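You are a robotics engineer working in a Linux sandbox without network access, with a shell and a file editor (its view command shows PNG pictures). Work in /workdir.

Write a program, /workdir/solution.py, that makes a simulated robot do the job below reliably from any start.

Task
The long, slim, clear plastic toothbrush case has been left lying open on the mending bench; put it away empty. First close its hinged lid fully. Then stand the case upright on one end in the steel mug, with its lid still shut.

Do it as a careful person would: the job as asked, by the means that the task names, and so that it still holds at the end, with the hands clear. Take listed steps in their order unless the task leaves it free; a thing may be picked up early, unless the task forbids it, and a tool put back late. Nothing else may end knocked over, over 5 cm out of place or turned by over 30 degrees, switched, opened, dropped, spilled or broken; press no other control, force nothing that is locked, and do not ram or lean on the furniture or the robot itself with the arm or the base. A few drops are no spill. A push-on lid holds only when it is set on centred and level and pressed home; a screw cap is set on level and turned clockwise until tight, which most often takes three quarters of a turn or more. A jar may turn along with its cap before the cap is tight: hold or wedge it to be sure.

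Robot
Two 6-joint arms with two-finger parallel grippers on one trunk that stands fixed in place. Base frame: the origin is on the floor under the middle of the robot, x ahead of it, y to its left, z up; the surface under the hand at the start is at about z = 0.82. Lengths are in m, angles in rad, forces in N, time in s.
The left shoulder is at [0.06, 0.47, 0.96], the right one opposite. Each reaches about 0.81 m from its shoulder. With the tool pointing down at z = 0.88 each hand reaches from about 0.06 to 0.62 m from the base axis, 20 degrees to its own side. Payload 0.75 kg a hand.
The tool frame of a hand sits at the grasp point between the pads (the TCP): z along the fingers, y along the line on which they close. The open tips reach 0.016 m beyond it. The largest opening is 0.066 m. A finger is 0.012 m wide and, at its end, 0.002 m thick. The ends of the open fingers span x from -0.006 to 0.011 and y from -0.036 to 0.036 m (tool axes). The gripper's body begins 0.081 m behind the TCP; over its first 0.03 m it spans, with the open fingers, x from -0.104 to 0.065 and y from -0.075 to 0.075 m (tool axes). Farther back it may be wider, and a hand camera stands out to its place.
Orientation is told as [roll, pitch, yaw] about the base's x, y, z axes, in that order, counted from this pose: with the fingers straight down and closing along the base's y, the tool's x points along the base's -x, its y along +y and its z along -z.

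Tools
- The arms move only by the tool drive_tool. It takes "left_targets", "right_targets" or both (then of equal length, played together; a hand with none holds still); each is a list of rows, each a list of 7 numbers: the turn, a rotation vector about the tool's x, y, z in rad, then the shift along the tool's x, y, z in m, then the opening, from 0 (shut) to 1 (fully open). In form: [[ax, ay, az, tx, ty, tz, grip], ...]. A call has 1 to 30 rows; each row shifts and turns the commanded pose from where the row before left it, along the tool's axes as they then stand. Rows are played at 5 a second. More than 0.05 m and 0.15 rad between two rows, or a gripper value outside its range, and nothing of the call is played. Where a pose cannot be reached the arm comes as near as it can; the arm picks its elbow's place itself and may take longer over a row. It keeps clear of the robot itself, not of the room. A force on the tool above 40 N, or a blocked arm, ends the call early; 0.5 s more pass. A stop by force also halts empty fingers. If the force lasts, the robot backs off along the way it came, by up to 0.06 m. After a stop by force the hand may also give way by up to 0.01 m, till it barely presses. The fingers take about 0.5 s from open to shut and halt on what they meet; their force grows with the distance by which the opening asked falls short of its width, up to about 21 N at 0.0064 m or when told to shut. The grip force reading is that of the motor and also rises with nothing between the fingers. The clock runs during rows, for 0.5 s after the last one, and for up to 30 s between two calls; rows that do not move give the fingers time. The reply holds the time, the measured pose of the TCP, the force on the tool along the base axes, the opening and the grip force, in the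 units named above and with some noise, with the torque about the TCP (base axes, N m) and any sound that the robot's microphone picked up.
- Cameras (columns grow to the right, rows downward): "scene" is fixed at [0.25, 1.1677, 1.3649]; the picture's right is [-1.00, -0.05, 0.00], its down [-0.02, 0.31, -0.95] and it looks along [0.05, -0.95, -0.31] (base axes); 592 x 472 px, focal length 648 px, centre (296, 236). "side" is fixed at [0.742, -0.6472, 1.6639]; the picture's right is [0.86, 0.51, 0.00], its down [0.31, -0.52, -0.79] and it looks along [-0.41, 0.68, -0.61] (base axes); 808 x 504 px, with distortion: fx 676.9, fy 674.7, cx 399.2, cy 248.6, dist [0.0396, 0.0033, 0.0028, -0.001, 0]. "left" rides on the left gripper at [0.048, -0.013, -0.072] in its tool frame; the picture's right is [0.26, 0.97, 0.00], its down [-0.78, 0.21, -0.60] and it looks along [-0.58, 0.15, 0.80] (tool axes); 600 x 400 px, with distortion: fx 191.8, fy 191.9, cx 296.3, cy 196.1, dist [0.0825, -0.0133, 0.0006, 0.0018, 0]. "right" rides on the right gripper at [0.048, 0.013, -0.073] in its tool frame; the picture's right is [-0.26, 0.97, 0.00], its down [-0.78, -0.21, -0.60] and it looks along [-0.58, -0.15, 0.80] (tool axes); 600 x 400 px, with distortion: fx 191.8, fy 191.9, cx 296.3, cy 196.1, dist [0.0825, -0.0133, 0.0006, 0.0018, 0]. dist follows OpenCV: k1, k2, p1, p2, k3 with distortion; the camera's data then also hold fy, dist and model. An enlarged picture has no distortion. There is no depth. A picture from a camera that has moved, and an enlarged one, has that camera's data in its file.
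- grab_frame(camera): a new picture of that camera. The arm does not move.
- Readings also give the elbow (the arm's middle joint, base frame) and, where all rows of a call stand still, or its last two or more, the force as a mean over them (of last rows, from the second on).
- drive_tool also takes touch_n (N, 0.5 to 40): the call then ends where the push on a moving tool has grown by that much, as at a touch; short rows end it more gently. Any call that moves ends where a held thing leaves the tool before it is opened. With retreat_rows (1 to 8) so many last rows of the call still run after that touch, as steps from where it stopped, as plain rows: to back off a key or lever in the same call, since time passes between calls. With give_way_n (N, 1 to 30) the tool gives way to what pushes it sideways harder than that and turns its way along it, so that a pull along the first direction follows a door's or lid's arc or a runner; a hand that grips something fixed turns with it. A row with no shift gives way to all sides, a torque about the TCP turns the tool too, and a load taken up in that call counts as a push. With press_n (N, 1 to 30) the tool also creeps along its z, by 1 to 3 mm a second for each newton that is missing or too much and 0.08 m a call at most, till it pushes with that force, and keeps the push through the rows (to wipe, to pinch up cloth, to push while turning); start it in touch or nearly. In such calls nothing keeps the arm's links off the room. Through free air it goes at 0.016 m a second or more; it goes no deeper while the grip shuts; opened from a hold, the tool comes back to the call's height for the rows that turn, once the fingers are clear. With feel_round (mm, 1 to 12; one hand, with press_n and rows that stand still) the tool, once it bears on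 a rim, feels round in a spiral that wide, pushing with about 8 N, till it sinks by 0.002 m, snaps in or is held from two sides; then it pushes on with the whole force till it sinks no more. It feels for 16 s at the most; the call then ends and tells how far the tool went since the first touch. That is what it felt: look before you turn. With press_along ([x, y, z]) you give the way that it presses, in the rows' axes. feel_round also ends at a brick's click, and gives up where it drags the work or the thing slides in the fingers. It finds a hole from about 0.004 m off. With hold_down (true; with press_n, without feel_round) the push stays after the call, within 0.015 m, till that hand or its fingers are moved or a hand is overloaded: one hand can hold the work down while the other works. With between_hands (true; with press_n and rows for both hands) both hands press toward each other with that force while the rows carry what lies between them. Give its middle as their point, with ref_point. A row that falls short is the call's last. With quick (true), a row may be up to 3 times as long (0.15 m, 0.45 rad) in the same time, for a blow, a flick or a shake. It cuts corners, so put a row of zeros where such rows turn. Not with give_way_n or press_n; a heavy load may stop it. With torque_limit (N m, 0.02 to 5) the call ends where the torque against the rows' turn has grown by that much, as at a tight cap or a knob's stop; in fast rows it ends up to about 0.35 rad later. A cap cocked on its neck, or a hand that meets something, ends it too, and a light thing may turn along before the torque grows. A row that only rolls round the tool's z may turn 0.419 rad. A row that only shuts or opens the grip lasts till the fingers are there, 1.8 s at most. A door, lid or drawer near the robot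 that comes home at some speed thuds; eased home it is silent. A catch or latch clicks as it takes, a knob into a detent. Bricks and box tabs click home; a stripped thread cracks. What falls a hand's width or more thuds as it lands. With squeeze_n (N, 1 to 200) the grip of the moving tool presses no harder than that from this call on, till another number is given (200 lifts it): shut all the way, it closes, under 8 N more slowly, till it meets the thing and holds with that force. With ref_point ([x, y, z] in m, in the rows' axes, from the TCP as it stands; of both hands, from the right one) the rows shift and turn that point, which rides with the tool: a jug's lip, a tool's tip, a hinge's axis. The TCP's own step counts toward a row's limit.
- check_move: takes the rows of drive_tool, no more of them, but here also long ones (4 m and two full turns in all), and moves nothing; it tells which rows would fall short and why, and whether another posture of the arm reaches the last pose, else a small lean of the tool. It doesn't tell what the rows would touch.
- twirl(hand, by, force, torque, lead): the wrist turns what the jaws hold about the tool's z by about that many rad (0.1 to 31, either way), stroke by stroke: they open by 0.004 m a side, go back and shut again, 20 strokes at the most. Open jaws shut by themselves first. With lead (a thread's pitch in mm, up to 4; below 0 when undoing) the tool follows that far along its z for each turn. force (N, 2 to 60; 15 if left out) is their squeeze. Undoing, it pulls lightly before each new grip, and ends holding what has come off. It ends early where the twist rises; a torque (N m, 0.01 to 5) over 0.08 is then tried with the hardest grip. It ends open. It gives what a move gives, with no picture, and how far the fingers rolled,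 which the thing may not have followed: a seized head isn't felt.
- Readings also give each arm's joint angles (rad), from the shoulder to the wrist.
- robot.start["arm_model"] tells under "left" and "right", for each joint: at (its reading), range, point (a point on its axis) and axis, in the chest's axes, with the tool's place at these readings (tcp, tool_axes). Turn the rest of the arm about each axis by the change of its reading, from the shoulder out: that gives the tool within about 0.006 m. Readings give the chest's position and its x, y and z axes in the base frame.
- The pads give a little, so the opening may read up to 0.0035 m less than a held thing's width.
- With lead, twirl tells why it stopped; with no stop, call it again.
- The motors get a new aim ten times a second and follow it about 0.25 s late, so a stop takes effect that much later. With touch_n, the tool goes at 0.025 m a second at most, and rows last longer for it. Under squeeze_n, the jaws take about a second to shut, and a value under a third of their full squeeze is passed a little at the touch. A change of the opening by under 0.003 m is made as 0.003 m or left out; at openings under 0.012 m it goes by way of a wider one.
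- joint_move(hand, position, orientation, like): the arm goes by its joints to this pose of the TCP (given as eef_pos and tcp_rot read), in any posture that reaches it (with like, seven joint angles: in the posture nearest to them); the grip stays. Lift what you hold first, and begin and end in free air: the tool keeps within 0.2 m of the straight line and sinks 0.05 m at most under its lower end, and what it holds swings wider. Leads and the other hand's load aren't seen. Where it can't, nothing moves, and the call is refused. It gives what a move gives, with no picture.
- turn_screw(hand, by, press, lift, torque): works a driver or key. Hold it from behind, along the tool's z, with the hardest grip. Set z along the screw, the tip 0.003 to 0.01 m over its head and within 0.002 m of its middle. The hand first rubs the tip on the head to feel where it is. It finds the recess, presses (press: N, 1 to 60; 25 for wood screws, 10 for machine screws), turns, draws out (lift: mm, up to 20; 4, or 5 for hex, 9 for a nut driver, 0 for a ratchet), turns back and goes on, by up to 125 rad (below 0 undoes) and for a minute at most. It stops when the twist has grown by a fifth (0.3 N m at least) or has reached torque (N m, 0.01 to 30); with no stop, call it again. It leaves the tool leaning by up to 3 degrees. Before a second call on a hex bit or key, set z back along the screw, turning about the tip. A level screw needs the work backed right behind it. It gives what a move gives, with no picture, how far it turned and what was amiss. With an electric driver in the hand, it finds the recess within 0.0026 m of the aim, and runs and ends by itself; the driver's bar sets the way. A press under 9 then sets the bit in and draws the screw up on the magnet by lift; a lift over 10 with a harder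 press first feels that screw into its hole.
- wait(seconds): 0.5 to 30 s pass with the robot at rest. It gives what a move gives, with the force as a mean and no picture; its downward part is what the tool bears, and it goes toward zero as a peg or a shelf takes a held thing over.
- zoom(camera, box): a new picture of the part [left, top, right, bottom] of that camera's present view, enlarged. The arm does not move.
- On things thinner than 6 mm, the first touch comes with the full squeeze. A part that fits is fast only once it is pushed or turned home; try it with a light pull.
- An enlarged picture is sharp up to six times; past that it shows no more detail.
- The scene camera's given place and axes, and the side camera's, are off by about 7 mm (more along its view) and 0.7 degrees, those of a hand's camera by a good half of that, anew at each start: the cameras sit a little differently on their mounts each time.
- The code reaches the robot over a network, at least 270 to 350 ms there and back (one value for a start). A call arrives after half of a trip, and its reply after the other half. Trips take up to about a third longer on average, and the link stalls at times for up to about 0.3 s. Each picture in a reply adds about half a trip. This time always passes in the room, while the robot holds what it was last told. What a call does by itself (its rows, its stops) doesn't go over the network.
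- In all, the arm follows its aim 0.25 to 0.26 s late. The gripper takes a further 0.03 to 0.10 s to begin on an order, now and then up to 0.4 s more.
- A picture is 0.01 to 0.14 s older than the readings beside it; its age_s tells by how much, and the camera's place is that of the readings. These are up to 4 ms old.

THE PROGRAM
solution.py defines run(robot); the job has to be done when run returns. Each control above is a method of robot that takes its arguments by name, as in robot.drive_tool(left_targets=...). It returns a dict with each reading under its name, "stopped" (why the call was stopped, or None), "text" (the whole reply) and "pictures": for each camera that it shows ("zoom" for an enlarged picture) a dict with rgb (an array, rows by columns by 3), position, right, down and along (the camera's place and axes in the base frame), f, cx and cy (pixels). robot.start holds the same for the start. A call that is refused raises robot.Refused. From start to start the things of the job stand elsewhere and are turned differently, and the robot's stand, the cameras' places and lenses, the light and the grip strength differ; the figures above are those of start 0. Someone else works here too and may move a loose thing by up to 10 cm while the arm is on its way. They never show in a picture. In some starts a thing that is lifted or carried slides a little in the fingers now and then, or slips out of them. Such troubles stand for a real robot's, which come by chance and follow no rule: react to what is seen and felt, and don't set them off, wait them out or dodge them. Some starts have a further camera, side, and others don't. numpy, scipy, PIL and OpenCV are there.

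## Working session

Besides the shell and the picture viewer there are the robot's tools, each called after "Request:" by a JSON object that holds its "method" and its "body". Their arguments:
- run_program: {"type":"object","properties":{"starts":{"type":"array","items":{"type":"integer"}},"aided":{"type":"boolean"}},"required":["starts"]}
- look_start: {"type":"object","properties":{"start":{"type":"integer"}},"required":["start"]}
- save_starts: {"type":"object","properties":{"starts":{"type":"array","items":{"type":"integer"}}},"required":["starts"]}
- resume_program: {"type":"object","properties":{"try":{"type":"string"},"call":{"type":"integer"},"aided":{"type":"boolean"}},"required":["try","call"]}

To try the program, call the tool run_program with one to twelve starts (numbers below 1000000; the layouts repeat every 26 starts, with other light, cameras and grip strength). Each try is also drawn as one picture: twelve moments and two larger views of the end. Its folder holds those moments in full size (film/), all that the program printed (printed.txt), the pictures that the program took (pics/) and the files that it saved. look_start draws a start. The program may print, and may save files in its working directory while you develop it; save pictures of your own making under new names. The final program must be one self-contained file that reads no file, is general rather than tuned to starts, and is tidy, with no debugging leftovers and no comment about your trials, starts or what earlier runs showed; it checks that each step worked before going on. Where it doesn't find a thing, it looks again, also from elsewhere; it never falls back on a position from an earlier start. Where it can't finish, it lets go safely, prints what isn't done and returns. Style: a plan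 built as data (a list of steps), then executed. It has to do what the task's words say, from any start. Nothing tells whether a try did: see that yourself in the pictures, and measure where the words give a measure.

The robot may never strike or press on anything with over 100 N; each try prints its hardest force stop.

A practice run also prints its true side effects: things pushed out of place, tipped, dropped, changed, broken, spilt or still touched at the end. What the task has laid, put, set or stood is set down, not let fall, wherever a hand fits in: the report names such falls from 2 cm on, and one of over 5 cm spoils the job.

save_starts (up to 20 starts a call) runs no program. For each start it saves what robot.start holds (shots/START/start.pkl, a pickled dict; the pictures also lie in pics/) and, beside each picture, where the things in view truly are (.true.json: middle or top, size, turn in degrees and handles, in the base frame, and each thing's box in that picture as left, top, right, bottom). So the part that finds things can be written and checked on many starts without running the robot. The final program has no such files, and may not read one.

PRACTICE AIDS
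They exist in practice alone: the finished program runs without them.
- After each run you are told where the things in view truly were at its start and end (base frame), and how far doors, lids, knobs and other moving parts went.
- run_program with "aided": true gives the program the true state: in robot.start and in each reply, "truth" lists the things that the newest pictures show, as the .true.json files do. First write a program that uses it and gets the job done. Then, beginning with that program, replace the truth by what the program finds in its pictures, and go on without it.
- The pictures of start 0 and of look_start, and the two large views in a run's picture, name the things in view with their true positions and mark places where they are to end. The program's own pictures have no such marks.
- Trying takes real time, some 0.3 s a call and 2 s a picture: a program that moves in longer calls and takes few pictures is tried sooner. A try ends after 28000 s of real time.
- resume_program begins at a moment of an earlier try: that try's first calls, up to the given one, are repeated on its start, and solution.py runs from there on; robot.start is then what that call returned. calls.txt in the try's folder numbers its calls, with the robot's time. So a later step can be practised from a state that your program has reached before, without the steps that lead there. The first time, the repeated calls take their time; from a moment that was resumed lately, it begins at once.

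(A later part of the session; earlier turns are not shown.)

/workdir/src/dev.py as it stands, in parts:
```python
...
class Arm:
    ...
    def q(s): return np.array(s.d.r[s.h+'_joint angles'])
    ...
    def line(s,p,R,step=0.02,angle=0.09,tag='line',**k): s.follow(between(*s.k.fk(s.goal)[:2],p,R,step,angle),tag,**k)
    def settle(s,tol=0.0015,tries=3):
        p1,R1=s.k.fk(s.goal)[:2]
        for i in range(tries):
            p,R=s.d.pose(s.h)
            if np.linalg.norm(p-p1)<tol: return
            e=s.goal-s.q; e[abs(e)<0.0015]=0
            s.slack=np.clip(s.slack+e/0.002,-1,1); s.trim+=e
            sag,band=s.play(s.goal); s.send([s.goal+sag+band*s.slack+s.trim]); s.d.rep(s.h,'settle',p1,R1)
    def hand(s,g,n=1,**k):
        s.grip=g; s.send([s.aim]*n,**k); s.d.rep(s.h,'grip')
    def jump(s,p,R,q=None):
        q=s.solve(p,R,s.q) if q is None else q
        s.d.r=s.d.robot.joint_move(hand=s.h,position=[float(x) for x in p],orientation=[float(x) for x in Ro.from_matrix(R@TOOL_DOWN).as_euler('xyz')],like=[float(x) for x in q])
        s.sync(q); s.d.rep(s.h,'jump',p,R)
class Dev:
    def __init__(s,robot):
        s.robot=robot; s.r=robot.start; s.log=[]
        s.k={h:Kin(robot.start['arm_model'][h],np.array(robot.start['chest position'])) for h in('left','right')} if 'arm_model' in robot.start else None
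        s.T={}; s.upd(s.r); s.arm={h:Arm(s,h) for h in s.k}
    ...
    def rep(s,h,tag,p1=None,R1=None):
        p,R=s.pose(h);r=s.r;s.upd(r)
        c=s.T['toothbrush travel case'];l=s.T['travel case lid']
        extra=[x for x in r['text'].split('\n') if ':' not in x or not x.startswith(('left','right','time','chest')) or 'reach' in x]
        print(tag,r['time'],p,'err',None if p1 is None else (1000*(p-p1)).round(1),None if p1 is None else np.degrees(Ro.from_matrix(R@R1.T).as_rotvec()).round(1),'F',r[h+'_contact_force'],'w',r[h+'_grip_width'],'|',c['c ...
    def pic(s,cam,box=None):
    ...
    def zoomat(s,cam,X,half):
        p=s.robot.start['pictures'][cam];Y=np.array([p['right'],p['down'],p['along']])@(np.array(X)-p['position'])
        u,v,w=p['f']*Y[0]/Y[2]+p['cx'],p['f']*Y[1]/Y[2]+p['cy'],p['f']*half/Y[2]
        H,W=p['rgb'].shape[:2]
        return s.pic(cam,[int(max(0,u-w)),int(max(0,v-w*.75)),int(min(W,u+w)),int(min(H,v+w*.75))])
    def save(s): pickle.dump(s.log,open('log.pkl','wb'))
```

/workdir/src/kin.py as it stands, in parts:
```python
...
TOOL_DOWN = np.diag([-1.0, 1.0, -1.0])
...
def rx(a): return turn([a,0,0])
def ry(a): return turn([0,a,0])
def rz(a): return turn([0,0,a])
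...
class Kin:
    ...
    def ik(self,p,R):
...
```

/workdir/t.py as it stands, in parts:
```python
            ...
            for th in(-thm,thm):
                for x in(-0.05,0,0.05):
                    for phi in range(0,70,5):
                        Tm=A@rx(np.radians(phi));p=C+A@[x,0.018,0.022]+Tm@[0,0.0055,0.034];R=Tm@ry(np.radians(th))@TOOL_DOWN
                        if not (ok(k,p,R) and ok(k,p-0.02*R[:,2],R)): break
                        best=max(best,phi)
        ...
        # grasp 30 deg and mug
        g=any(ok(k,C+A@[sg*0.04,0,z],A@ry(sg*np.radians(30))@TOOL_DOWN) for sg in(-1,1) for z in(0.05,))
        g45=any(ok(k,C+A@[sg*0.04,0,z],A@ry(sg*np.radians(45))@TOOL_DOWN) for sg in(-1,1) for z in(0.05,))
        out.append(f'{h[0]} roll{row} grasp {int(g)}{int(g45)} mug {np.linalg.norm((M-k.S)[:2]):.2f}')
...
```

```bash
cd /workdir; python3 - <<'E'
s=open('t.py').read()
s=s.replace("for x in(-0.05,0,0.05):","for x,fl in[(x,f) for x in(-0.05,0,0.05) for f in(0,np.pi)]:").replace("ry(np.radians(th))@TOOL_DOWN\n","ry(np.radians(th))@rz(fl)@TOOL_DOWN\n")
s=s.replace("A@ry(sg*np.radians(30))@TOOL_DOWN) for sg in(-1,1)","A@rz(sg)@ry(-np.radians(30))@TOOL_DOWN) for sg in(0,np.pi)").replace("A@ry(sg*np.radians(45))@TOOL_DOWN) for sg in(-1,1)","A@rz(sg)@ry(-np.radians(45))@TOOL_DOWN) for sg in(0,np.pi)").replace("C+A@[sg*0.04,0,z]","C+A@rz(sg)@[-0.04,0,z]")
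open('t.py','w').write(s)
E
python3 t.py
```

```text
0 l roll[25, 40, 60] grasp 11 mug 0.43 | r roll[15, 50, 65] grasp 11 mug 0.82
1 l roll[15, 50, 65] grasp 11 mug 0.35 | r roll[20, 35, 50] grasp 11 mug 0.83
2 l roll[-1, -1, -1] grasp 00 mug 0.41 | r roll[65, 65, 65] grasp 11 mug 0.75
3 l roll[5, 10, 15] grasp 11 mug 0.40 | r roll[65, 65, 65] grasp 11 mug 0.88
4 l roll[0, 15, 30] grasp 11 mug 0.36 | r roll[65, 65, 65] grasp 11 mug 0.76
5 l roll[65, 65, 65] grasp 11 mug 0.49 | r roll[-1, -1, -1] grasp 00 mug 0.78
6 l roll[-1, 5, 15] grasp 11 mug 0.54 | r roll[65, 65, 65] grasp 11 mug 0.72
7 l roll[65, 65, 65] grasp 11 mug 0.45 | r roll[-1, 40, 65] grasp 11 mug 0.90
8 l roll[-1, -1, -1] grasp 00 mug 0.58 | r roll[50, 60, 65] grasp 11 mug 0.67
9 l roll[-1, -1, -1] grasp 00 mug 0.52 | r roll[65, 65, 65] grasp 11 mug 0.75
10 l roll[-1, -1, 30] grasp 01 mug 0.54 | r roll[20, 25, 30] grasp 11 mug 0.59
11 l roll[-1, -1, -1] grasp 00 mug 0.50 | r roll[50, 60, 65] grasp 11 mug 0.61
12 l roll[65, 65, 65] grasp 11 mug 0.41 | r roll[-1, -1, -1] grasp 00 mug 0.80
13 l roll[-1, -1, -1] grasp 00 mug 0.65 | r roll[65, 65, 65] grasp 11 mug 0.63
14 l roll[-1, -1, -1] grasp 00 mug 0.45 | r roll[65, 65, 65] grasp 11 mug 0.66
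15 l roll[65, 65, 65] grasp 11 mug 0.36 | r roll[-1, 10, 35] grasp 11 mug 0.86
16 l roll[-1, 65, 65] grasp 11 mug 0.49 | r roll[65, 65, 65] grasp 11 mug 0.86
17 l roll[-1, 5, 15] grasp 11 mug 0.43 | r roll[20, 45, 65] grasp 11 mug 0.75
18 l roll[-1, -1, -1] grasp 00 mug 0.45 | r roll[20, 65, 65] grasp 11 mug 0.89
19 l roll[65, 65, 65] grasp 11 mug 0.39 | r roll[65, 65, 65] grasp 11 mug 0.83
20 l roll[-1, -1, -1] grasp 11 mug 0.52 | r roll[20, 30, 45] grasp 11 mug 0.85
21 l roll[-1, -1, -1] grasp 00 mug 0.59 | r roll[65, 65, 65] grasp 11 mug 0.55
22 l roll[-1, -1, 5] grasp 01 mug 0.49 | r roll[65, 65, 65] grasp 11 mug 0.82
23 l roll[-1, -1, 65] grasp 11 mug 0.40 | r roll[20, 35, 45] grasp 11 mug 0.83
24 l roll[65, 65, 65] grasp 11 mug 0.32 | r roll[-1, -1, -1] grasp 01 mug 0.93
25 l roll[-1, -1, -1] grasp 00 mug 0.72 | r roll[65, 65, 65] grasp 11 mug 0.52
```

```bash
cd /workdir; python3 - <<'E'
s=open('src/dev.py').read()
s=s.replace("""print(tag,r['time'],p,'err',None if p1 is None else (1000*(p-p1)).round(1),None if p1 is None else np.degrees(Ro.from_matrix(R@R1.T).as_rotvec()).round(1),'F',r[h+'_contact_force'],'w',r[h+'_grip_width'],'|',c['centre'],c.get('yaw'),c.get('tilt'),'lid',l['now'],r['stopped'] or '',extra or '')""",
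"""A=rz(np.radians(c.get('yaw',0)));I=lambda v:'['+' '.join('%.0f'%x for x in v)+']'
        s.out.write(' '.join(map(str,(tag,'rel',I(1000*A.T@(p-c['centre'])),'err','' if p1 is None else I(1000*A.T@(p-p1))+I(np.degrees(A.T@Ro.from_matrix(R@R1.T).as_rotvec())),'F',I(A.T@r[h+'_contact_force']),'T %.2f'%(A.T@r[h+'_torque'])[0],'w',r[h+'_grip_width'],'|',c['centre'],c.get('yaw'),'tilt',c.get('tilt'),'lid',l['now'],r['stopped'] or '',extra or '')))+'\\n');s.out.flush()""")
s=s.replace("s.log=[]","s.log=[]; s.out=open('trace.txt','w')")
open('src/dev.py','w').write(s)
E
cat > src/e1.py <<'E'
def run(robot):
    d=Dev(robot)
    def frame():
        c=d.T['toothbrush travel case'];C=np.array(c['centre']);C[2]=0.82;return C,rz(np.radians(c['yaw']))
    C,A=frame()
    W=lambda x,y,z:C+A@[x,y,z]
    def lidpoint(phi,fl=0,u=0.034,b=0.0055):
        T=A@rx(np.radians(phi)); return W(0,0.018,0.022)+T@[0,b,u],T@rz(fl)@TOOL_DOWN
    opts=[]
    for h,k in d.k.items():
        for fl in(0,np.pi):
            qs=[k.ik(*lidpoint(phi,fl)) for phi in range(-10,60,10)]
            if all(qs): opts.append((max(abs(q[0][6]) for q in qs)-3*min(q[0][3] for q in qs),h,fl))
    _,h,fl=min(opts);a=d.arm[h]
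    o=d.arm['left' if h=='right' else 'right'];o.jump(np.array([0.2,-0.5*o.k.side,1.1]),TOOL_DOWN)
    p,R=lidpoint(-10,fl)
    a.jump(p+[0,0,0.07],R)
    a.line(p,R);a.settle()
    a.hand(0)
    for phi in range(0,55,10):
        p,R=lidpoint(phi,fl); a.line(p-[0,0,0.004],R,angle=0.05,tag=str(phi))
    d.zoomat('scene',W(0,0,0.03),0.12)
    a.line(p,R)
    a.hand(0.45)
    for i in range(1,5): a.line(p-0.008*i*R[:,2]+[0,0,0.002*i],R,tag='out')
    a.line(W(0,-0.01,0.11),A@rz(fl)@TOOL_DOWN)
    d.zoomat('scene',W(0,0,0.03),0.12)
    d.save()
E
cat src/kin.py src/dev.py src/e1.py > solution.py
```

```text
(no output)
```

Request:
{"method": "run_program", "body": {"starts": [5,9,13], "aided": true}}

```text
start 5: the program crashed; ended at 3 s after 1 calls; force stops 0; side effects: none; picture: runs/009_start5/film.png
truly, at the start (base frame, m): travel case lid middle [0.417, 0.032, 0.856], turned to 110.0 degrees (shut 0.0, open 110.0); toothbrush travel case middle [0.426, 0.063, 0.831], turned 165.0 degrees; steel mug middle [0.469, 0.193, 0.864], turned -66.0 degrees; toothbrush middle [0.42, -0.234, 0.828], turned 90.0 degrees; bobbin middle [0.575, 0.31, 0.826], turned 90.0 degrees; spare bobbin middle [0.572, 0.35, 0.826], turned 90.0 degrees; thread tension dial middle [0.689, 0.105, 1.058], turned to 90.0 degrees (shut 0.0, open 180.0); thread spool middle [0.575, 0.42, 0.845], turned 90.0 degrees; denim patch middle [0.603, 0.177, 0.821], its own corners [[0.558, 0.239, 0.821], [0.563, 0.119, 0.822], [0.647, 0.116, 0.821], [0.642, 0.236, 0.821]], 100% lying open; sewing start button middle [0.697, 0.098, 1.01], slid to -0.0 (shut 0.0, open 0.003); bobbin winder switch middle [0.642, 0.387, 0.872], slid to 0.0 (shut 0.0, open 0.014); thread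 spool middle [0.575, 0.47, 0.845], turned 90.0 degrees; stitch length dial middle [0.684, -0.175, 1.053], turned to 60.0 degrees (shut 0.0, open 180.0); striped hem sample middle [0.603, -0.023, 0.821], its own corners [[0.57, 0.047, 0.822], [0.561, -0.082, 0.822], [0.634, -0.093, 0.821], [0.643, 0.037, 0.821]], 100% lying open; winder chuck middle [0.695, 0.34, 0.869], turned to 0.0 degrees (shut 0.0, open 360.0); notions tray middle [0.595, -0.18, 0.83], turned -90.0 degrees
truly, at the end (base frame, m): travel case lid middle [0.417, 0.032, 0.856], turned to 110.0 degrees (shut 0.0, open 110.0); toothbrush travel case middle [0.426, 0.063, 0.831], turned 165.0 degrees; steel mug middle [0.469, 0.193, 0.864], turned -66.0 degrees; bobbin middle [0.575, 0.31, 0.826], turned 90.0 degrees; spare bobbin middle [0.572, 0.35, 0.826], turned 90.0 degrees; thread tension dial middle [0.689, 0.105, 1.058], turned to 90.0 degrees (shut 0.0, open 180.0); thread spool middle [0.575, 0.42, 0.845], turned 90.0 degrees; denim patch middle [0.603, 0.177, 0.821], its own corners [[0.558, 0.239, 0.821], [0.563, 0.119, 0.822], [0.647, 0.116, 0.821], [0.642, 0.236, 0.821]], 100% lying open; sewing start button middle [0.697, 0.098, 1.01], slid to -0.0 (shut 0.0, open 0.003); bobbin winder switch middle [0.642, 0.387, 0.872], slid to 0.0 (shut 0.0, open 0.014); thread spool middle [0.575, 0.47, 0.845], turned 90.0 degrees; winder chuck middle [0.695, 0.34, 0.869], turned to 0.0 degrees (shut 0.0, open 360.0); needle bar middle [0.726, 0.093, 0.959], slid to 0.0 (shut 0.0, open 0.01); bobbin winder middle [0.675, 0.38, 0.858], turned -90.0 degrees; presser foot lever middle [0.754, 0.138, 0.983], slid to 0.0 (shut 0.0, open 0.014); ultrasonic start button middle [0.582, -0.47, 0.873],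 slid to -0.0 (shut 0.0, open 0.003)
truly, parts that move: travel case lid turns from 0 (shut) to 110 (open) degrees: 110 at the start, 110 to 110 on the way, 110 at the end; thread tension dial turns from 0 (shut) to 180 (open) degrees: 90 at the start, 90 to 90 on the way, 90 at the end; sewing start button slides from 0 (shut) to 3 (open) mm: -0 at the start, -0 to -0 on the way, -0 at the end; bobbin winder switch slides from 0 (shut) to 14 (open) mm: 0 at the start, 0 to 0 on the way, 0 at the end; stitch length dial turns from 0 (shut) to 180 (open) degrees: 60 at the start, 60 to 60 on the way, 60 at the end; winder chuck turns from 0 (shut) to 360 (open) degrees: 0 at the start, 0 to 0 on the way, 0 at the end; needle bar slides from 0 (shut) to 10 (open) mm: 0 at the start, 0 to 0 on the way, 0 at the end; presser foot lever slides from 0 (shut) to 14 (open) mm: 0 at the start, 0 to 0 on the way, 0 at the end
Traceback (most recent call last):
  File "solution.py", line 133, in run
    a.jump(p+[0,0,0.07],R)
    ~~~~~~^^^^^^^^^^^^^^^^
  File "solution.py", line 90, in jump
    q=s.solve(p,R,s.q) if q is None else q
      ~~~~~~~^^^^^^^^^
  File "solution.py", line 62, in solve
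    def solve(s,p,R,near): return min(s.k.ik(p,R),key=lambda q:abs(q-near).sum())
                                  ~~~^^^^^^^^^^^^^^^^^^^^^^^^^^^^^^^^^^^^^^^^^^^^
ValueError: min() iterable argument is empty

start 9: the program ran to its end; ended at 32 s after 22 calls; force stops 0; side effects: none; picture: runs/009_start9/film.png
truly, at the start (base frame, m): travel case lid middle [0.423, -0.196, 0.856], turned to 110.0 degrees (shut 0.0, open 110.0); toothbrush travel case middle [0.434, -0.227, 0.831], turned 20.0 degrees; steel mug middle [0.479, 0.157, 0.864], turned -17.0 degrees; toothbrush middle [0.42, -0.42, 0.828], turned 90.0 degrees; stitch length dial middle [0.684, -0.125, 1.053], turned to 60.0 degrees (shut 0.0, open 180.0); thimble middle [0.563, -0.27, 0.831], turned 90.0 degrees; striped hem sample middle [0.603, 0.027, 0.821], its own corners [[0.57, 0.097, 0.822], [0.561, -0.032, 0.822], [0.634, -0.043, 0.821], [0.643, 0.087, 0.821]], 100% lying open; thread tension dial middle [0.689, 0.155, 1.058], turned to 90.0 degrees (shut 0.0, open 180.0); ultrasonic start button middle [0.582, -0.42, 0.873], slid to -0.0 (shut 0.0, open 0.003); sewing start button middle [0.697, 0.148, 1.01], slid to -0.0 (shut 0.0, open 0.003); brass button middle [0.59, -0.25, 0.824], turned 90.0 degrees; notions tray middle [0.595, -0.13, 0.83], turned -90.0 degrees
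truly, at the end (base frame, m): travel case lid middle [0.433, -0.217, 0.862], turned to 54.9 degrees (shut 0.0, open 110.0); toothbrush travel case middle [0.439, -0.231, 0.831], turned 23.0 degrees; steel mug middle [0.479, 0.157, 0.864], turned -17.0 degrees; thimble middle [0.563, -0.27, 0.831], turned 90.0 degrees; brass button middle [0.59, -0.25, 0.824], turned 90.0 degrees; toothbrush middle [0.42, -0.42, 0.828], turned 90.0 degrees; notions tray middle [0.595, -0.13, 0.83], turned -90.0 degrees; coat button middle [0.63, -0.225, 0.822], turned 90.0 degrees; ultrasonic start button middle [0.582, -0.42, 0.873], slid to -0.0 (shut 0.0, open 0.003); ultrasonic bath middle [0.655, -0.37, 0.878], turned -90.0 degrees; sewing machine power switch middle [0.687, -0.118, 0.92], slid to 0.0 (shut 0.0, open 0.014); stitch length dial middle [0.684, -0.125, 1.053], turned to 60.0 degrees (shut 0.0, open 180.0); striped hem sample middle [0.603, 0.027, 0.821], its own corners [[0.57, 0.097, 0.822], [0.561, -0.032, 0.822], [0.634, -0.043, 0.821], [0.643, 0.087, 0.821]], 100% lying open; sewing hand wheel middle [0.765, -0.199, 1.035], turned to -0.0 degrees (shut 0.0, open 360.0); water jug middle [0.613, -0.551, 0.885], turned -110.0 degrees; sewing machine middle [0.755, 0.02, 0.968], turned -90.0 degrees
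truly, parts that move: travel case lid turns from 0 (shut) to 110 (open) degrees: 110 at the start, 54.5 to 110 on the way, 54.9 at the end; stitch length dial turns from 0 (shut) to 180 (open) degrees: 60 at the start, 60 to 60 on the way, 60 at the end; thread tension dial turns from 0 (shut) to 180 (open) degrees: 90 at the start, 90 to 90 on the way, 90 at the end; ultrasonic start button slides from 0 (shut) to 3 (open) mm: -0 at the start, -0 to -0 on the way, -0 at the end; sewing start button slides from 0 (shut) to 3 (open) mm: -0 at the start, -0 to -0 on the way, -0 at the end; sewing machine power switch slides from 0 (shut) to 14 (open) mm: 0 at the start, 0 to 0 on the way, 0 at the end; sewing hand wheel turns from 0 (shut) to 360 (open) degrees: -0 at the start, -0 to -0 on the way, -0 at the end

start 13: the program ran to its end; ended at 27 s after 19 calls; force stops 0; side effects: none; picture: runs/009_start13/film.png
truly, at the start (base frame, m): travel case lid middle [0.414, -0.221, 0.856], turned to 110.0 degrees (shut 0.0, open 110.0); toothbrush travel case middle [0.382, -0.216, 0.831], turned -99.0 degrees; steel mug middle [0.491, -0.016, 0.864], turned 30.0 degrees; thread spool middle [0.575, 0.42, 0.845], turned 90.0 degrees; thread spool middle [0.575, 0.37, 0.845], turned 90.0 degrees; cloth-wrapped button blank middle [0.585, 0.482, 0.828], turned 90.0 degrees; toothbrush middle [0.42, -0.571, 0.828], turned 90.0 degrees; press ram middle [0.655, 0.64, 0.95], slid to -0.0 (shut 0.0, open 0.058); thimble middle [0.563, -0.37, 0.831], turned 90.0 degrees; ultrasonic start button middle [0.582, -0.52, 0.873], slid to -0.0 (shut 0.0, open 0.003); cloth-wrapped button blank middle [0.585, 0.518, 0.828], turned 90.0 degrees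; stitch length dial middle [0.684, -0.225, 1.053], turned to 60.0 degrees (shut 0.0, open 180.0); cloth-wrapped button blank middle [0.62, 0.482, 0.828], turned 90.0 degrees; cloth-wrapped button blank middle [0.62, 0.518, 0.828], turned 90.0 degrees; blanks tray middle [0.62, 0.5, 0.827], turned 0.0 degrees; brass button middle [0.59, -0.35, 0.824], turned 90.0 degrees
truly, at the end (base frame, m): travel case lid middle [0.405, -0.203, 0.838], turned to 19.3 degrees (shut 0.0, open 110.0); toothbrush travel case middle [0.379, -0.204, 0.839], turned -86.0 degrees; steel mug middle [0.491, -0.016, 0.864], turned 30.0 degrees; notions tray middle [0.595, -0.23, 0.83], turned -90.0 degrees; thimble middle [0.563, -0.37, 0.831], turned 90.0 degrees; brass button middle [0.59, -0.35, 0.824], turned 90.0 degrees; striped hem sample middle [0.603, -0.073, 0.821], its own corners [[0.57, -0.003, 0.822], [0.561, -0.132, 0.822], [0.634, -0.143, 0.821], [0.643, -0.013, 0.821]], 100% lying open; coat button middle [0.63, -0.325, 0.822], turned 90.0 degrees; sewing machine power switch middle [0.687, -0.218, 0.92], slid to 0.0 (shut 0.0, open 0.014); stitch length dial middle [0.684, -0.225, 1.053], turned to 60.0 degrees (shut 0.0, open 180.0); toothbrush middle [0.42, -0.571, 0.828], turned 90.0 degrees; ultrasonic bath middle [0.655, -0.47, 0.878], turned -90.0 degrees; sewing machine middle [0.755, -0.08, 0.968], turned -90.0 degrees; sewing hand wheel middle [0.765, -0.299, 1.035], turned to -0.0 degrees (shut 0.0, open 360.0); sewing start button middle [0.697, 0.048, 1.01], slid to -0.0 (shut 0.0, open 0.003); denim patch middle [0.604, 0.127, 0.821], its own corners [[0.558, 0.189, 0.821], [0.563, 0.069, 0.822], [0.647, 0.066, 0.821], [0.642, 0.186, 0.821]], 100% lying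 open
truly, parts that move: travel case lid turns from 0 (shut) to 110 (open) degrees: 110 at the start, 15.4 to 110 on the way, 19.3 at the end; press ram slides from 0 (shut) to 58 (open) mm: -0 at the start, -0 to -0 on the way, -0 at the end; ultrasonic start button slides from 0 (shut) to 3 (open) mm: -0 at the start, -0 to -0 on the way, -0 at the end; stitch length dial turns from 0 (shut) to 180 (open) degrees: 60 at the start, 60 to 60 on the way, 60 at the end; sewing hand wheel turns from 0 (shut) to 360 (open) degrees: -0 at the start, -0 to -0 on the way, -0 at the end; sewing machine power switch slides from 0 (shut) to 14 (open) mm: 0 at the start, 0 to 0 on the way, 0 at the end; sewing start button slides from 0 (shut) to 3 (open) mm: -0 at the start, -0 to -0 on the way, -0 at the end
```

```bash
cd /workdir; for d in runs/009*; do echo $d; cut -c1-170 $d/trace.txt | tail -n +3; done
```

```text
runs/009_start13
line rel [-1 29 44] err [-1 -1 0][-0 0 0] F [-3 4 6] T -0.17 w 0.0661 | [0.382, -0.216, 0.831] -99.0 tilt 0 lid 110.0  
grip rel [-2 37 41] err  F [-4 8 6] T -0.32 w 0.0095 | [0.373, -0.216, 0.832] -98.0 tilt 2 lid 110.0  
0 rel [-2 33 43] err [-1 1 2][0 0 -0] F [-10 14 3] T -0.31 w 0.0092 | [0.373, -0.216, 0.831] -98.0 tilt 1 lid 103.8  
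10 rel [-0 28 45] err [-0 1 4][0 0 0] F [-10 11 2] T -0.32 w 0.0092 | [0.373, -0.215, 0.831] -98.0 tilt 1 lid 96.6  
20 rel [-0 22 45] err [-0 2 5][0 0 -0] F [-9 9 4] T -0.20 w 0.0092 | [0.373, -0.215, 0.832] -98.0 tilt 4 lid 83.5  
30 rel [-1 16 42] err [-1 3 6][0 1 -0] F [-10 9 4] T -0.08 w 0.009 | [0.374, -0.215, 0.834] -98.0 tilt 9 lid 68.3  
40 rel [1 10 38] err [-1 3 6][1 1 0] F [-4 5 9] T -0.08 w 0.009 | [0.376, -0.214, 0.836] -98.0 tilt 19 lid 47.7  
50 rel [2 5 27] err [-1 1 3][0 0 -0] F [-4 2 8] T -0.25 w 0.009 | [0.374, -0.212, 0.84] -98.0 tilt 42 lid 15.4  
line rel [2 5 27] err [0 0 -1][0 0 -0] F [-5 4 -8] T -0.18 w 0.009 | [0.373, -0.213, 0.84] -98.0 tilt 42 lid 15.5  
grip rel [2 3 32] err  F [-2 1 1] T 0.03 w 0.0301 | [0.375, -0.213, 0.835] -93.0 tilt 14 lid 18.8  
out rel [2 0 35] err [0 -0 -4][-0 -0 -0] F [-10 8 -7] T -0.15 w 0.0301 | [0.371, -0.212, 0.836] -92.0 tilt 17 lid 18.9  
out rel [4 10 38] err [0 -1 -3][-0 -0 -0] F [-10 9 -7] T -0.09 w 0.0301 | [0.355, -0.211, 0.842] -83.0 tilt 48 lid 19.1  
out rel [3 5 39] err [0 -1 -3][-0 -0 -0] F [-10 9 -7] T -0.12 w 0.0301 | [0.354, -0.21, 0.847] -85.0 tilt 36 lid 19.1  
out rel [4 8 38] err [0 -1 -4][-0 -0 -0] F [-9 8 -9] T -0.09 w 0.0301 | [0.344, -0.209, 0.855] -85.0 tilt 46 lid 19.2  
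line rel [10 -8 92] err [0 -1 1][0 0 -0] F [8 -13 -4] T 0.27 w 0.0301 | [0.379, -0.204, 0.839] -86.0 tilt 83 lid 19.3  
runs/009_start5
runs/009_start9
line rel [-2 29 45] err [-2 -0 1][-0 0 -0] F [2 1 6] T -0.08 w 0.066 | [0.434, -0.227, 0.831] 20.0 tilt 0 lid 110.0  
settle rel [2 31 44] err [2 1 0][0 -0 -0] F [-14 -7 1] T -0.09 w 0.066 | [0.434, -0.227, 0.831] 20.0 tilt 0 lid 110.0  
settle rel [-2 29 41] err [-2 -0 -2][-0 0 -0] F [15 6 -4] T 0.17 w 0.066 | [0.434, -0.227, 0.831] 20.0 tilt 0 lid 110.0  
settle rel [-1 30 42] err [-1 0 -1][-0 -0 0] F [5 3 -5] T -0.06 w 0.066 | [0.434, -0.227, 0.831] 20.0 tilt 0 lid 110.0  
grip rel [-1 33 42] err  F [3 2 -1] T -0.11 w 0.0098 | [0.437, -0.229, 0.832] 22.0 tilt 2 lid 110.0  
0 rel [-1 28 45] err [0 2 4][-0 -0 0] F [15 6 2] T -0.21 w 0.0098 | [0.437, -0.229, 0.831] 22.0 tilt 0 lid 103.0  
10 rel [-1 24 46] err [1 2 5][0 -1 0] F [13 4 3] T -0.13 w 0.0097 | [0.438, -0.23, 0.831] 22.0 tilt 0 lid 93.7  
20 rel [-1 19 47] err [1 3 7][0 -1 -0] F [10 2 6] T -0.02 w 0.0097 | [0.438, -0.23, 0.831] 22.0 tilt 0 lid 84.2  
30 rel [-0 14 48] err [2 3 9][0 -1 -0] F [1 3 11] T -0.18 w 0.0097 | [0.438, -0.231, 0.831] 22.0 tilt 0 lid 74.8  
40 rel [-1 9 48] err [2 3 11][0 -1 -0] F [0 1 14] T -0.19 w 0.0097 | [0.439, -0.231, 0.831] 23.0 tilt 0 lid 65.1  
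50 rel [-0 3 47] err [3 2 14][1 -1 -1] F [-6 1 17] T -0.18 w 0.0097 | [0.439, -0.231, 0.831] 23.0 tilt 0 lid 55.1  
line rel [-0 3 46] err [3 2 9][1 -1 -1] F [-0 3 -0] T 0.09 w 0.0097 | [0.439, -0.231, 0.831] 23.0 tilt 0 lid 54.9  
grip rel [-3 -0 44] err  F [-0 1 -3] T 0.22 w 0.0298 | [0.439, -0.231, 0.831] 23.0 tilt 0 lid 54.9  
out rel [-2 -6 46] err [2 -1 2][-0 -1 0] F [-3 2 -6] T -0.10 w 0.0298 | [0.439, -0.231, 0.831] 23.0 tilt 0 lid 54.9  
out rel [-3 -12 50] err [1 -1 -2][-0 0 0] F [1 1 -9] T -0.18 w 0.0298 | [0.439, -0.231, 0.831] 23.0 tilt 0 lid 54.9  
out rel [-3 -19 57] err [1 -1 -1][-0 0 0] F [0 1 -8] T -0.13 w 0.0298 | [0.439, -0.231, 0.831] 23.0 tilt 0 lid 54.9  
out rel [-3 -24 64] err [1 -1 -1][-0 0 0] F [0 1 -9] T -0.12 w 0.0298 | [0.439, -0.231, 0.831] 23.0 tilt 0 lid 54.9  
line rel [-4 -4 101] err [-0 -0 2][0 -0 0] F [-15 -3 -3] T 0.14 w 0.0298 | [0.439, -0.231, 0.831] 23.0 tilt 0 lid 54.9  
```

```bash
cd /workdir; ls; ls src runs; cat src/kin.py; cat src/dev.py; cat src/e1.py
```

```text
camerr.py
chk.py
last.sh
mont.py
pics
runs
shots
solution.py
src
start0
summ.py
t.py
v
runs:
003_start0
004_start11
005_start11
006_start11
006_start8
007_start11
008_start11
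009_start13
009_start5
009_start9

src:
dev.py
e1.py
kin.py
import numpy as np, pickle
from scipy.spatial.transform import Rotation as Ro
np.set_printoptions(precision=4,suppress=True,linewidth=200)
TOOL_DOWN = np.diag([-1.0, 1.0, -1.0])
UP = np.array([0.0, 0.0, 1.0])

def turn(v): return Ro.from_rotvec(v).as_matrix()
def rx(a): return turn([a,0,0])
def ry(a): return turn([0,a,0])
def rz(a): return turn([0,0,a])
def unit(v): return np.asarray(v,float)/np.linalg.norm(v)
def wrap(a): return (a+np.pi)%(2*np.pi)-np.pi

class Kin:
    LINK=np.array([[0.,0,1],[0,1,0],[-1,0,0]])
    def __init__(self,model,chest):
        P=np.array(model['point'])+chest; q=model['at']
        self.side=np.sign(model['axis'][0][2])
        self.S=P[1]; self.range=np.array(model['range'])
        rad=rz(self.side*q[0])[:,0]
        up,fore=P[3]-P[1],P[5]-P[3]
        self.a,self.b=np.linalg.norm(up),np.linalg.norm(fore)
        self.L=np.linalg.norm(np.array(model['tcp'])+chest-P[5])
        self.a0=np.arctan2(up[2],up@rad)+q[1]
        self.b0=np.arctan2(fore[2],fore@rad)+q[1]+q[3]
    def fk(self,q):
        A=rz(self.side*q[0]); al=self.a0-q[1]; be=self.b0-q[1]-q[3]
        E=self.S+self.a*A@[np.cos(al),0,np.sin(al)]
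        F=A@ry(-be); W=E+self.b*F[:,0]
        R=F@rx(self.side*q[4])@ry(q[5])@rx(self.side*q[6])@self.LINK
        return W+self.L*R[:,2],R,E,W
    def ik(self,p,R):
        d=p-self.L*R[:,2]-self.S; D=np.linalg.norm(d)
        if D>=self.a+self.b or D<0.1: return []
        yaw=np.arctan2(d[1],d[0]); el=np.arcsin(d[2]/D)
        al=el+np.arccos((self.a**2+D*D-self.b**2)/(2*self.a*D))
        be=el-np.arccos((self.b**2+D*D-self.a**2)/(2*self.b*D))
        q2=self.a0-al; q4=self.b0-q2-be
        M=(rz(yaw)@ry(-be)).T@R@self.LINK.T
        q6=np.arccos(np.clip(M[0,0],-1,1)); q5=np.arctan2(M[1,0],-M[2,0]); q7=np.arctan2(M[0,1],M[0,2])
        out=[]
        for a,b,c in((q5,q6,q7),(q5+np.pi,-q6,q7+np.pi)):
            q=np.array([self.side*yaw,q2,0,q4,wrap(self.side*a),b,wrap(self.side*c)])
            if np.all(q>=self.range[:,0]) and np.all(q<=self.range[:,1]): out.append(q)
        return out

def between(p0,R0,p1,R1,step=0.02,angle=0.09):
    rv=Ro.from_matrix(R1@R0.T).as_rotvec()
    n=int(max(1,np.ceil(np.linalg.norm(p1-p0)/step),np.ceil(np.linalg.norm(rv)/angle)))
    return [(p0+(p1-p0)*i/n,turn(rv*i/n)@R0) for i in range(1,n+1)]
class Arm:
    def __init__(s,d,h):
        s.d,s.h=d,h; s.k=d.k[h]; s.grip=1.0; s.sync(s.q)
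    @property
    def q(s): return np.array(s.d.r[s.h+'_joint angles'])
    def play(s,q):
        p,R,E,W=s.k.fk(q); lever=np.linalg.norm((W-s.k.S)[:2])
        return np.array([0,0.004-0.055*lever,0,-0.0065,0,0,0]),np.array([0.0035,0.007+0.02*lever,1e-9,0.009,0.004,0.005,0.004])
    def sync(s,aim):
        s.aim=aim; s.goal=s.q; sag,band=s.play(s.goal)
        s.slack=np.clip((aim-s.goal-sag)/band,-1,1); s.slack[2]=0; s.trim=np.zeros(7)
    def solve(s,p,R,near): return min(s.k.ik(p,R),key=lambda q:abs(q-near).sum())
    def send(s,aims,**k):
        p,R=s.k.fk(s.aim)[:2];rows=[]
        for a in aims:
            p1,R1=s.k.fk(a)[:2]
            for pi,Ri in between(p,R,p1,R1,0.048,0.145):
                rows.append([float(x) for x in(*Ro.from_matrix(R.T@Ri).as_rotvec(),*(R.T@(pi-p)),s.grip)]);p,R=pi,Ri
        s.aim=aims[-1]
        for i in range(0,len(rows),30):
            s.d.r=s.d.robot.drive_tool(**{s.h+'_targets':rows[i:i+30]},**k)
    def follow(s,poses,tag='follow',**k):
        aims=[]
        for p,R in poses:
            q=s.solve(p,R,s.goal); s.slack=np.clip(s.slack+(q-s.goal)/0.002,-1,1); s.goal=q
            sag,band=s.play(q); aims.append(q+sag+band*s.slack+s.trim)
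        s.send(aims,**k); s.d.rep(s.h,tag,*poses[-1])
    def line(s,p,R,step=0.02,angle=0.09,tag='line',**k): s.follow(between(*s.k.fk(s.goal)[:2],p,R,step,angle),tag,**k)
    def settle(s,tol=0.0015,tries=3):
        p1,R1=s.k.fk(s.goal)[:2]
        for i in range(tries):
            p,R=s.d.pose(s.h)
            if np.linalg.norm(p-p1)<tol: return
            e=s.goal-s.q; e[abs(e)<0.0015]=0
            s.slack=np.clip(s.slack+e/0.002,-1,1); s.trim+=e
            sag,band=s.play(s.goal); s.send([s.goal+sag+band*s.slack+s.trim]); s.d.rep(s.h,'settle',p1,R1)
    def hand(s,g,n=1,**k):
        s.grip=g; s.send([s.aim]*n,**k); s.d.rep(s.h,'grip')
    def jump(s,p,R,q=None):
        q=s.solve(p,R,s.q) if q is None else q
        s.d.r=s.d.robot.joint_move(hand=s.h,position=[float(x) for x in p],orientation=[float(x) for x in Ro.from_matrix(R@TOOL_DOWN).as_euler('xyz')],like=[float(x) for x in q])
        s.sync(q); s.d.rep(s.h,'jump',p,R)
class Dev:
    def __init__(s,robot):
        s.robot=robot; s.r=robot.start; s.log=[]; s.out=open('trace.txt','w')
        s.k={h:Kin(robot.start['arm_model'][h],np.array(robot.start['chest position'])) for h in('left','right')} if 'arm_model' in robot.start else None
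        s.T={}; s.upd(s.r); s.arm={h:Arm(s,h) for h in s.k}
    def upd(s,r):
        for t in r.get('truth',[]): s.T[t['name']]=t
    def pose(s,h):
        return np.array(s.r[h+'_eef_pos']),Ro.from_euler('xyz',s.r[h+'_tcp_rot']).as_matrix()@TOOL_DOWN
    def rep(s,h,tag,p1=None,R1=None):
        p,R=s.pose(h);r=s.r;s.upd(r)
        c=s.T['toothbrush travel case'];l=s.T['travel case lid']
        extra=[x for x in r['text'].split('\n') if ':' not in x or not x.startswith(('left','right','time','chest')) or 'reach' in x]
        A=rz(np.radians(c.get('yaw',0)));I=lambda v:'['+' '.join('%.0f'%x for x in v)+']'
        s.out.write(' '.join(map(str,(tag,'rel',I(1000*A.T@(p-c['centre'])),'err','' if p1 is None else I(1000*A.T@(p-p1))+I(np.degrees(A.T@Ro.from_matrix(R@R1.T).as_rotvec())),'F',I(A.T@r[h+'_contact_force']),'T %.2f'%(A.T@r[h+'_torque'])[0],'w',r[h+'_grip_width'],'|',c['centre'],c.get('yaw'),'tilt',c.get('tilt'),'lid',l['now'],r['stopped'] or '',extra or '')))+'\n');s.out.flush()
    def pic(s,cam,box=None):
        q=s.robot.zoom(camera=cam,box=box) if box else s.robot.grab_frame(camera=cam)
        s.upd(q); s.log.append((cam,box,q,s.r)); return q
    def zoomat(s,cam,X,half):
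        p=s.robot.start['pictures'][cam];Y=np.array([p['right'],p['down'],p['along']])@(np.array(X)-p['position'])
        u,v,w=p['f']*Y[0]/Y[2]+p['cx'],p['f']*Y[1]/Y[2]+p['cy'],p['f']*half/Y[2]
        H,W=p['rgb'].shape[:2]
        return s.pic(cam,[int(max(0,u-w)),int(max(0,v-w*.75)),int(min(W,u+w)),int(min(H,v+w*.75))])
    def save(s): pickle.dump(s.log,open('log.pkl','wb'))
def run(robot):
    d=Dev(robot)
    def frame():
        c=d.T['toothbrush travel case'];C=np.array(c['centre']);C[2]=0.82;return C,rz(np.radians(c['yaw']))
    C,A=frame()
    W=lambda x,y,z:C+A@[x,y,z]
    def lidpoint(phi,fl=0,u=0.034,b=0.0055):
        T=A@rx(np.radians(phi)); return W(0,0.018,0.022)+T@[0,b,u],T@rz(fl)@TOOL_DOWN
    opts=[]
    for h,k in d.k.items():
        for fl in(0,np.pi):
            qs=[k.ik(*lidpoint(phi,fl)) for phi in range(-10,60,10)]
            if all(qs): opts.append((max(abs(q[0][6]) for q in qs)-3*min(q[0][3] for q in qs),h,fl))
    _,h,fl=min(opts);a=d.arm[h]
    o=d.arm['left' if h=='right' else 'right'];o.jump(np.array([0.2,-0.5*o.k.side,1.1]),TOOL_DOWN)
    p,R=lidpoint(-10,fl)
    a.jump(p+[0,0,0.07],R)
    a.line(p,R);a.settle()
    a.hand(0)
    for phi in range(0,55,10):
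        p,R=lidpoint(phi,fl); a.line(p-[0,0,0.004],R,angle=0.05,tag=str(phi))
    d.zoomat('scene',W(0,0,0.03),0.12)
    a.line(p,R)
    a.hand(0.45)
    for i in range(1,5): a.line(p-0.008*i*R[:,2]+[0,0,0.002*i],R,tag='out')
    a.line(W(0,-0.01,0.11),A@rz(fl)@TOOL_DOWN)
    d.zoomat('scene',W(0,0,0.03),0.12)
    d.save()
```

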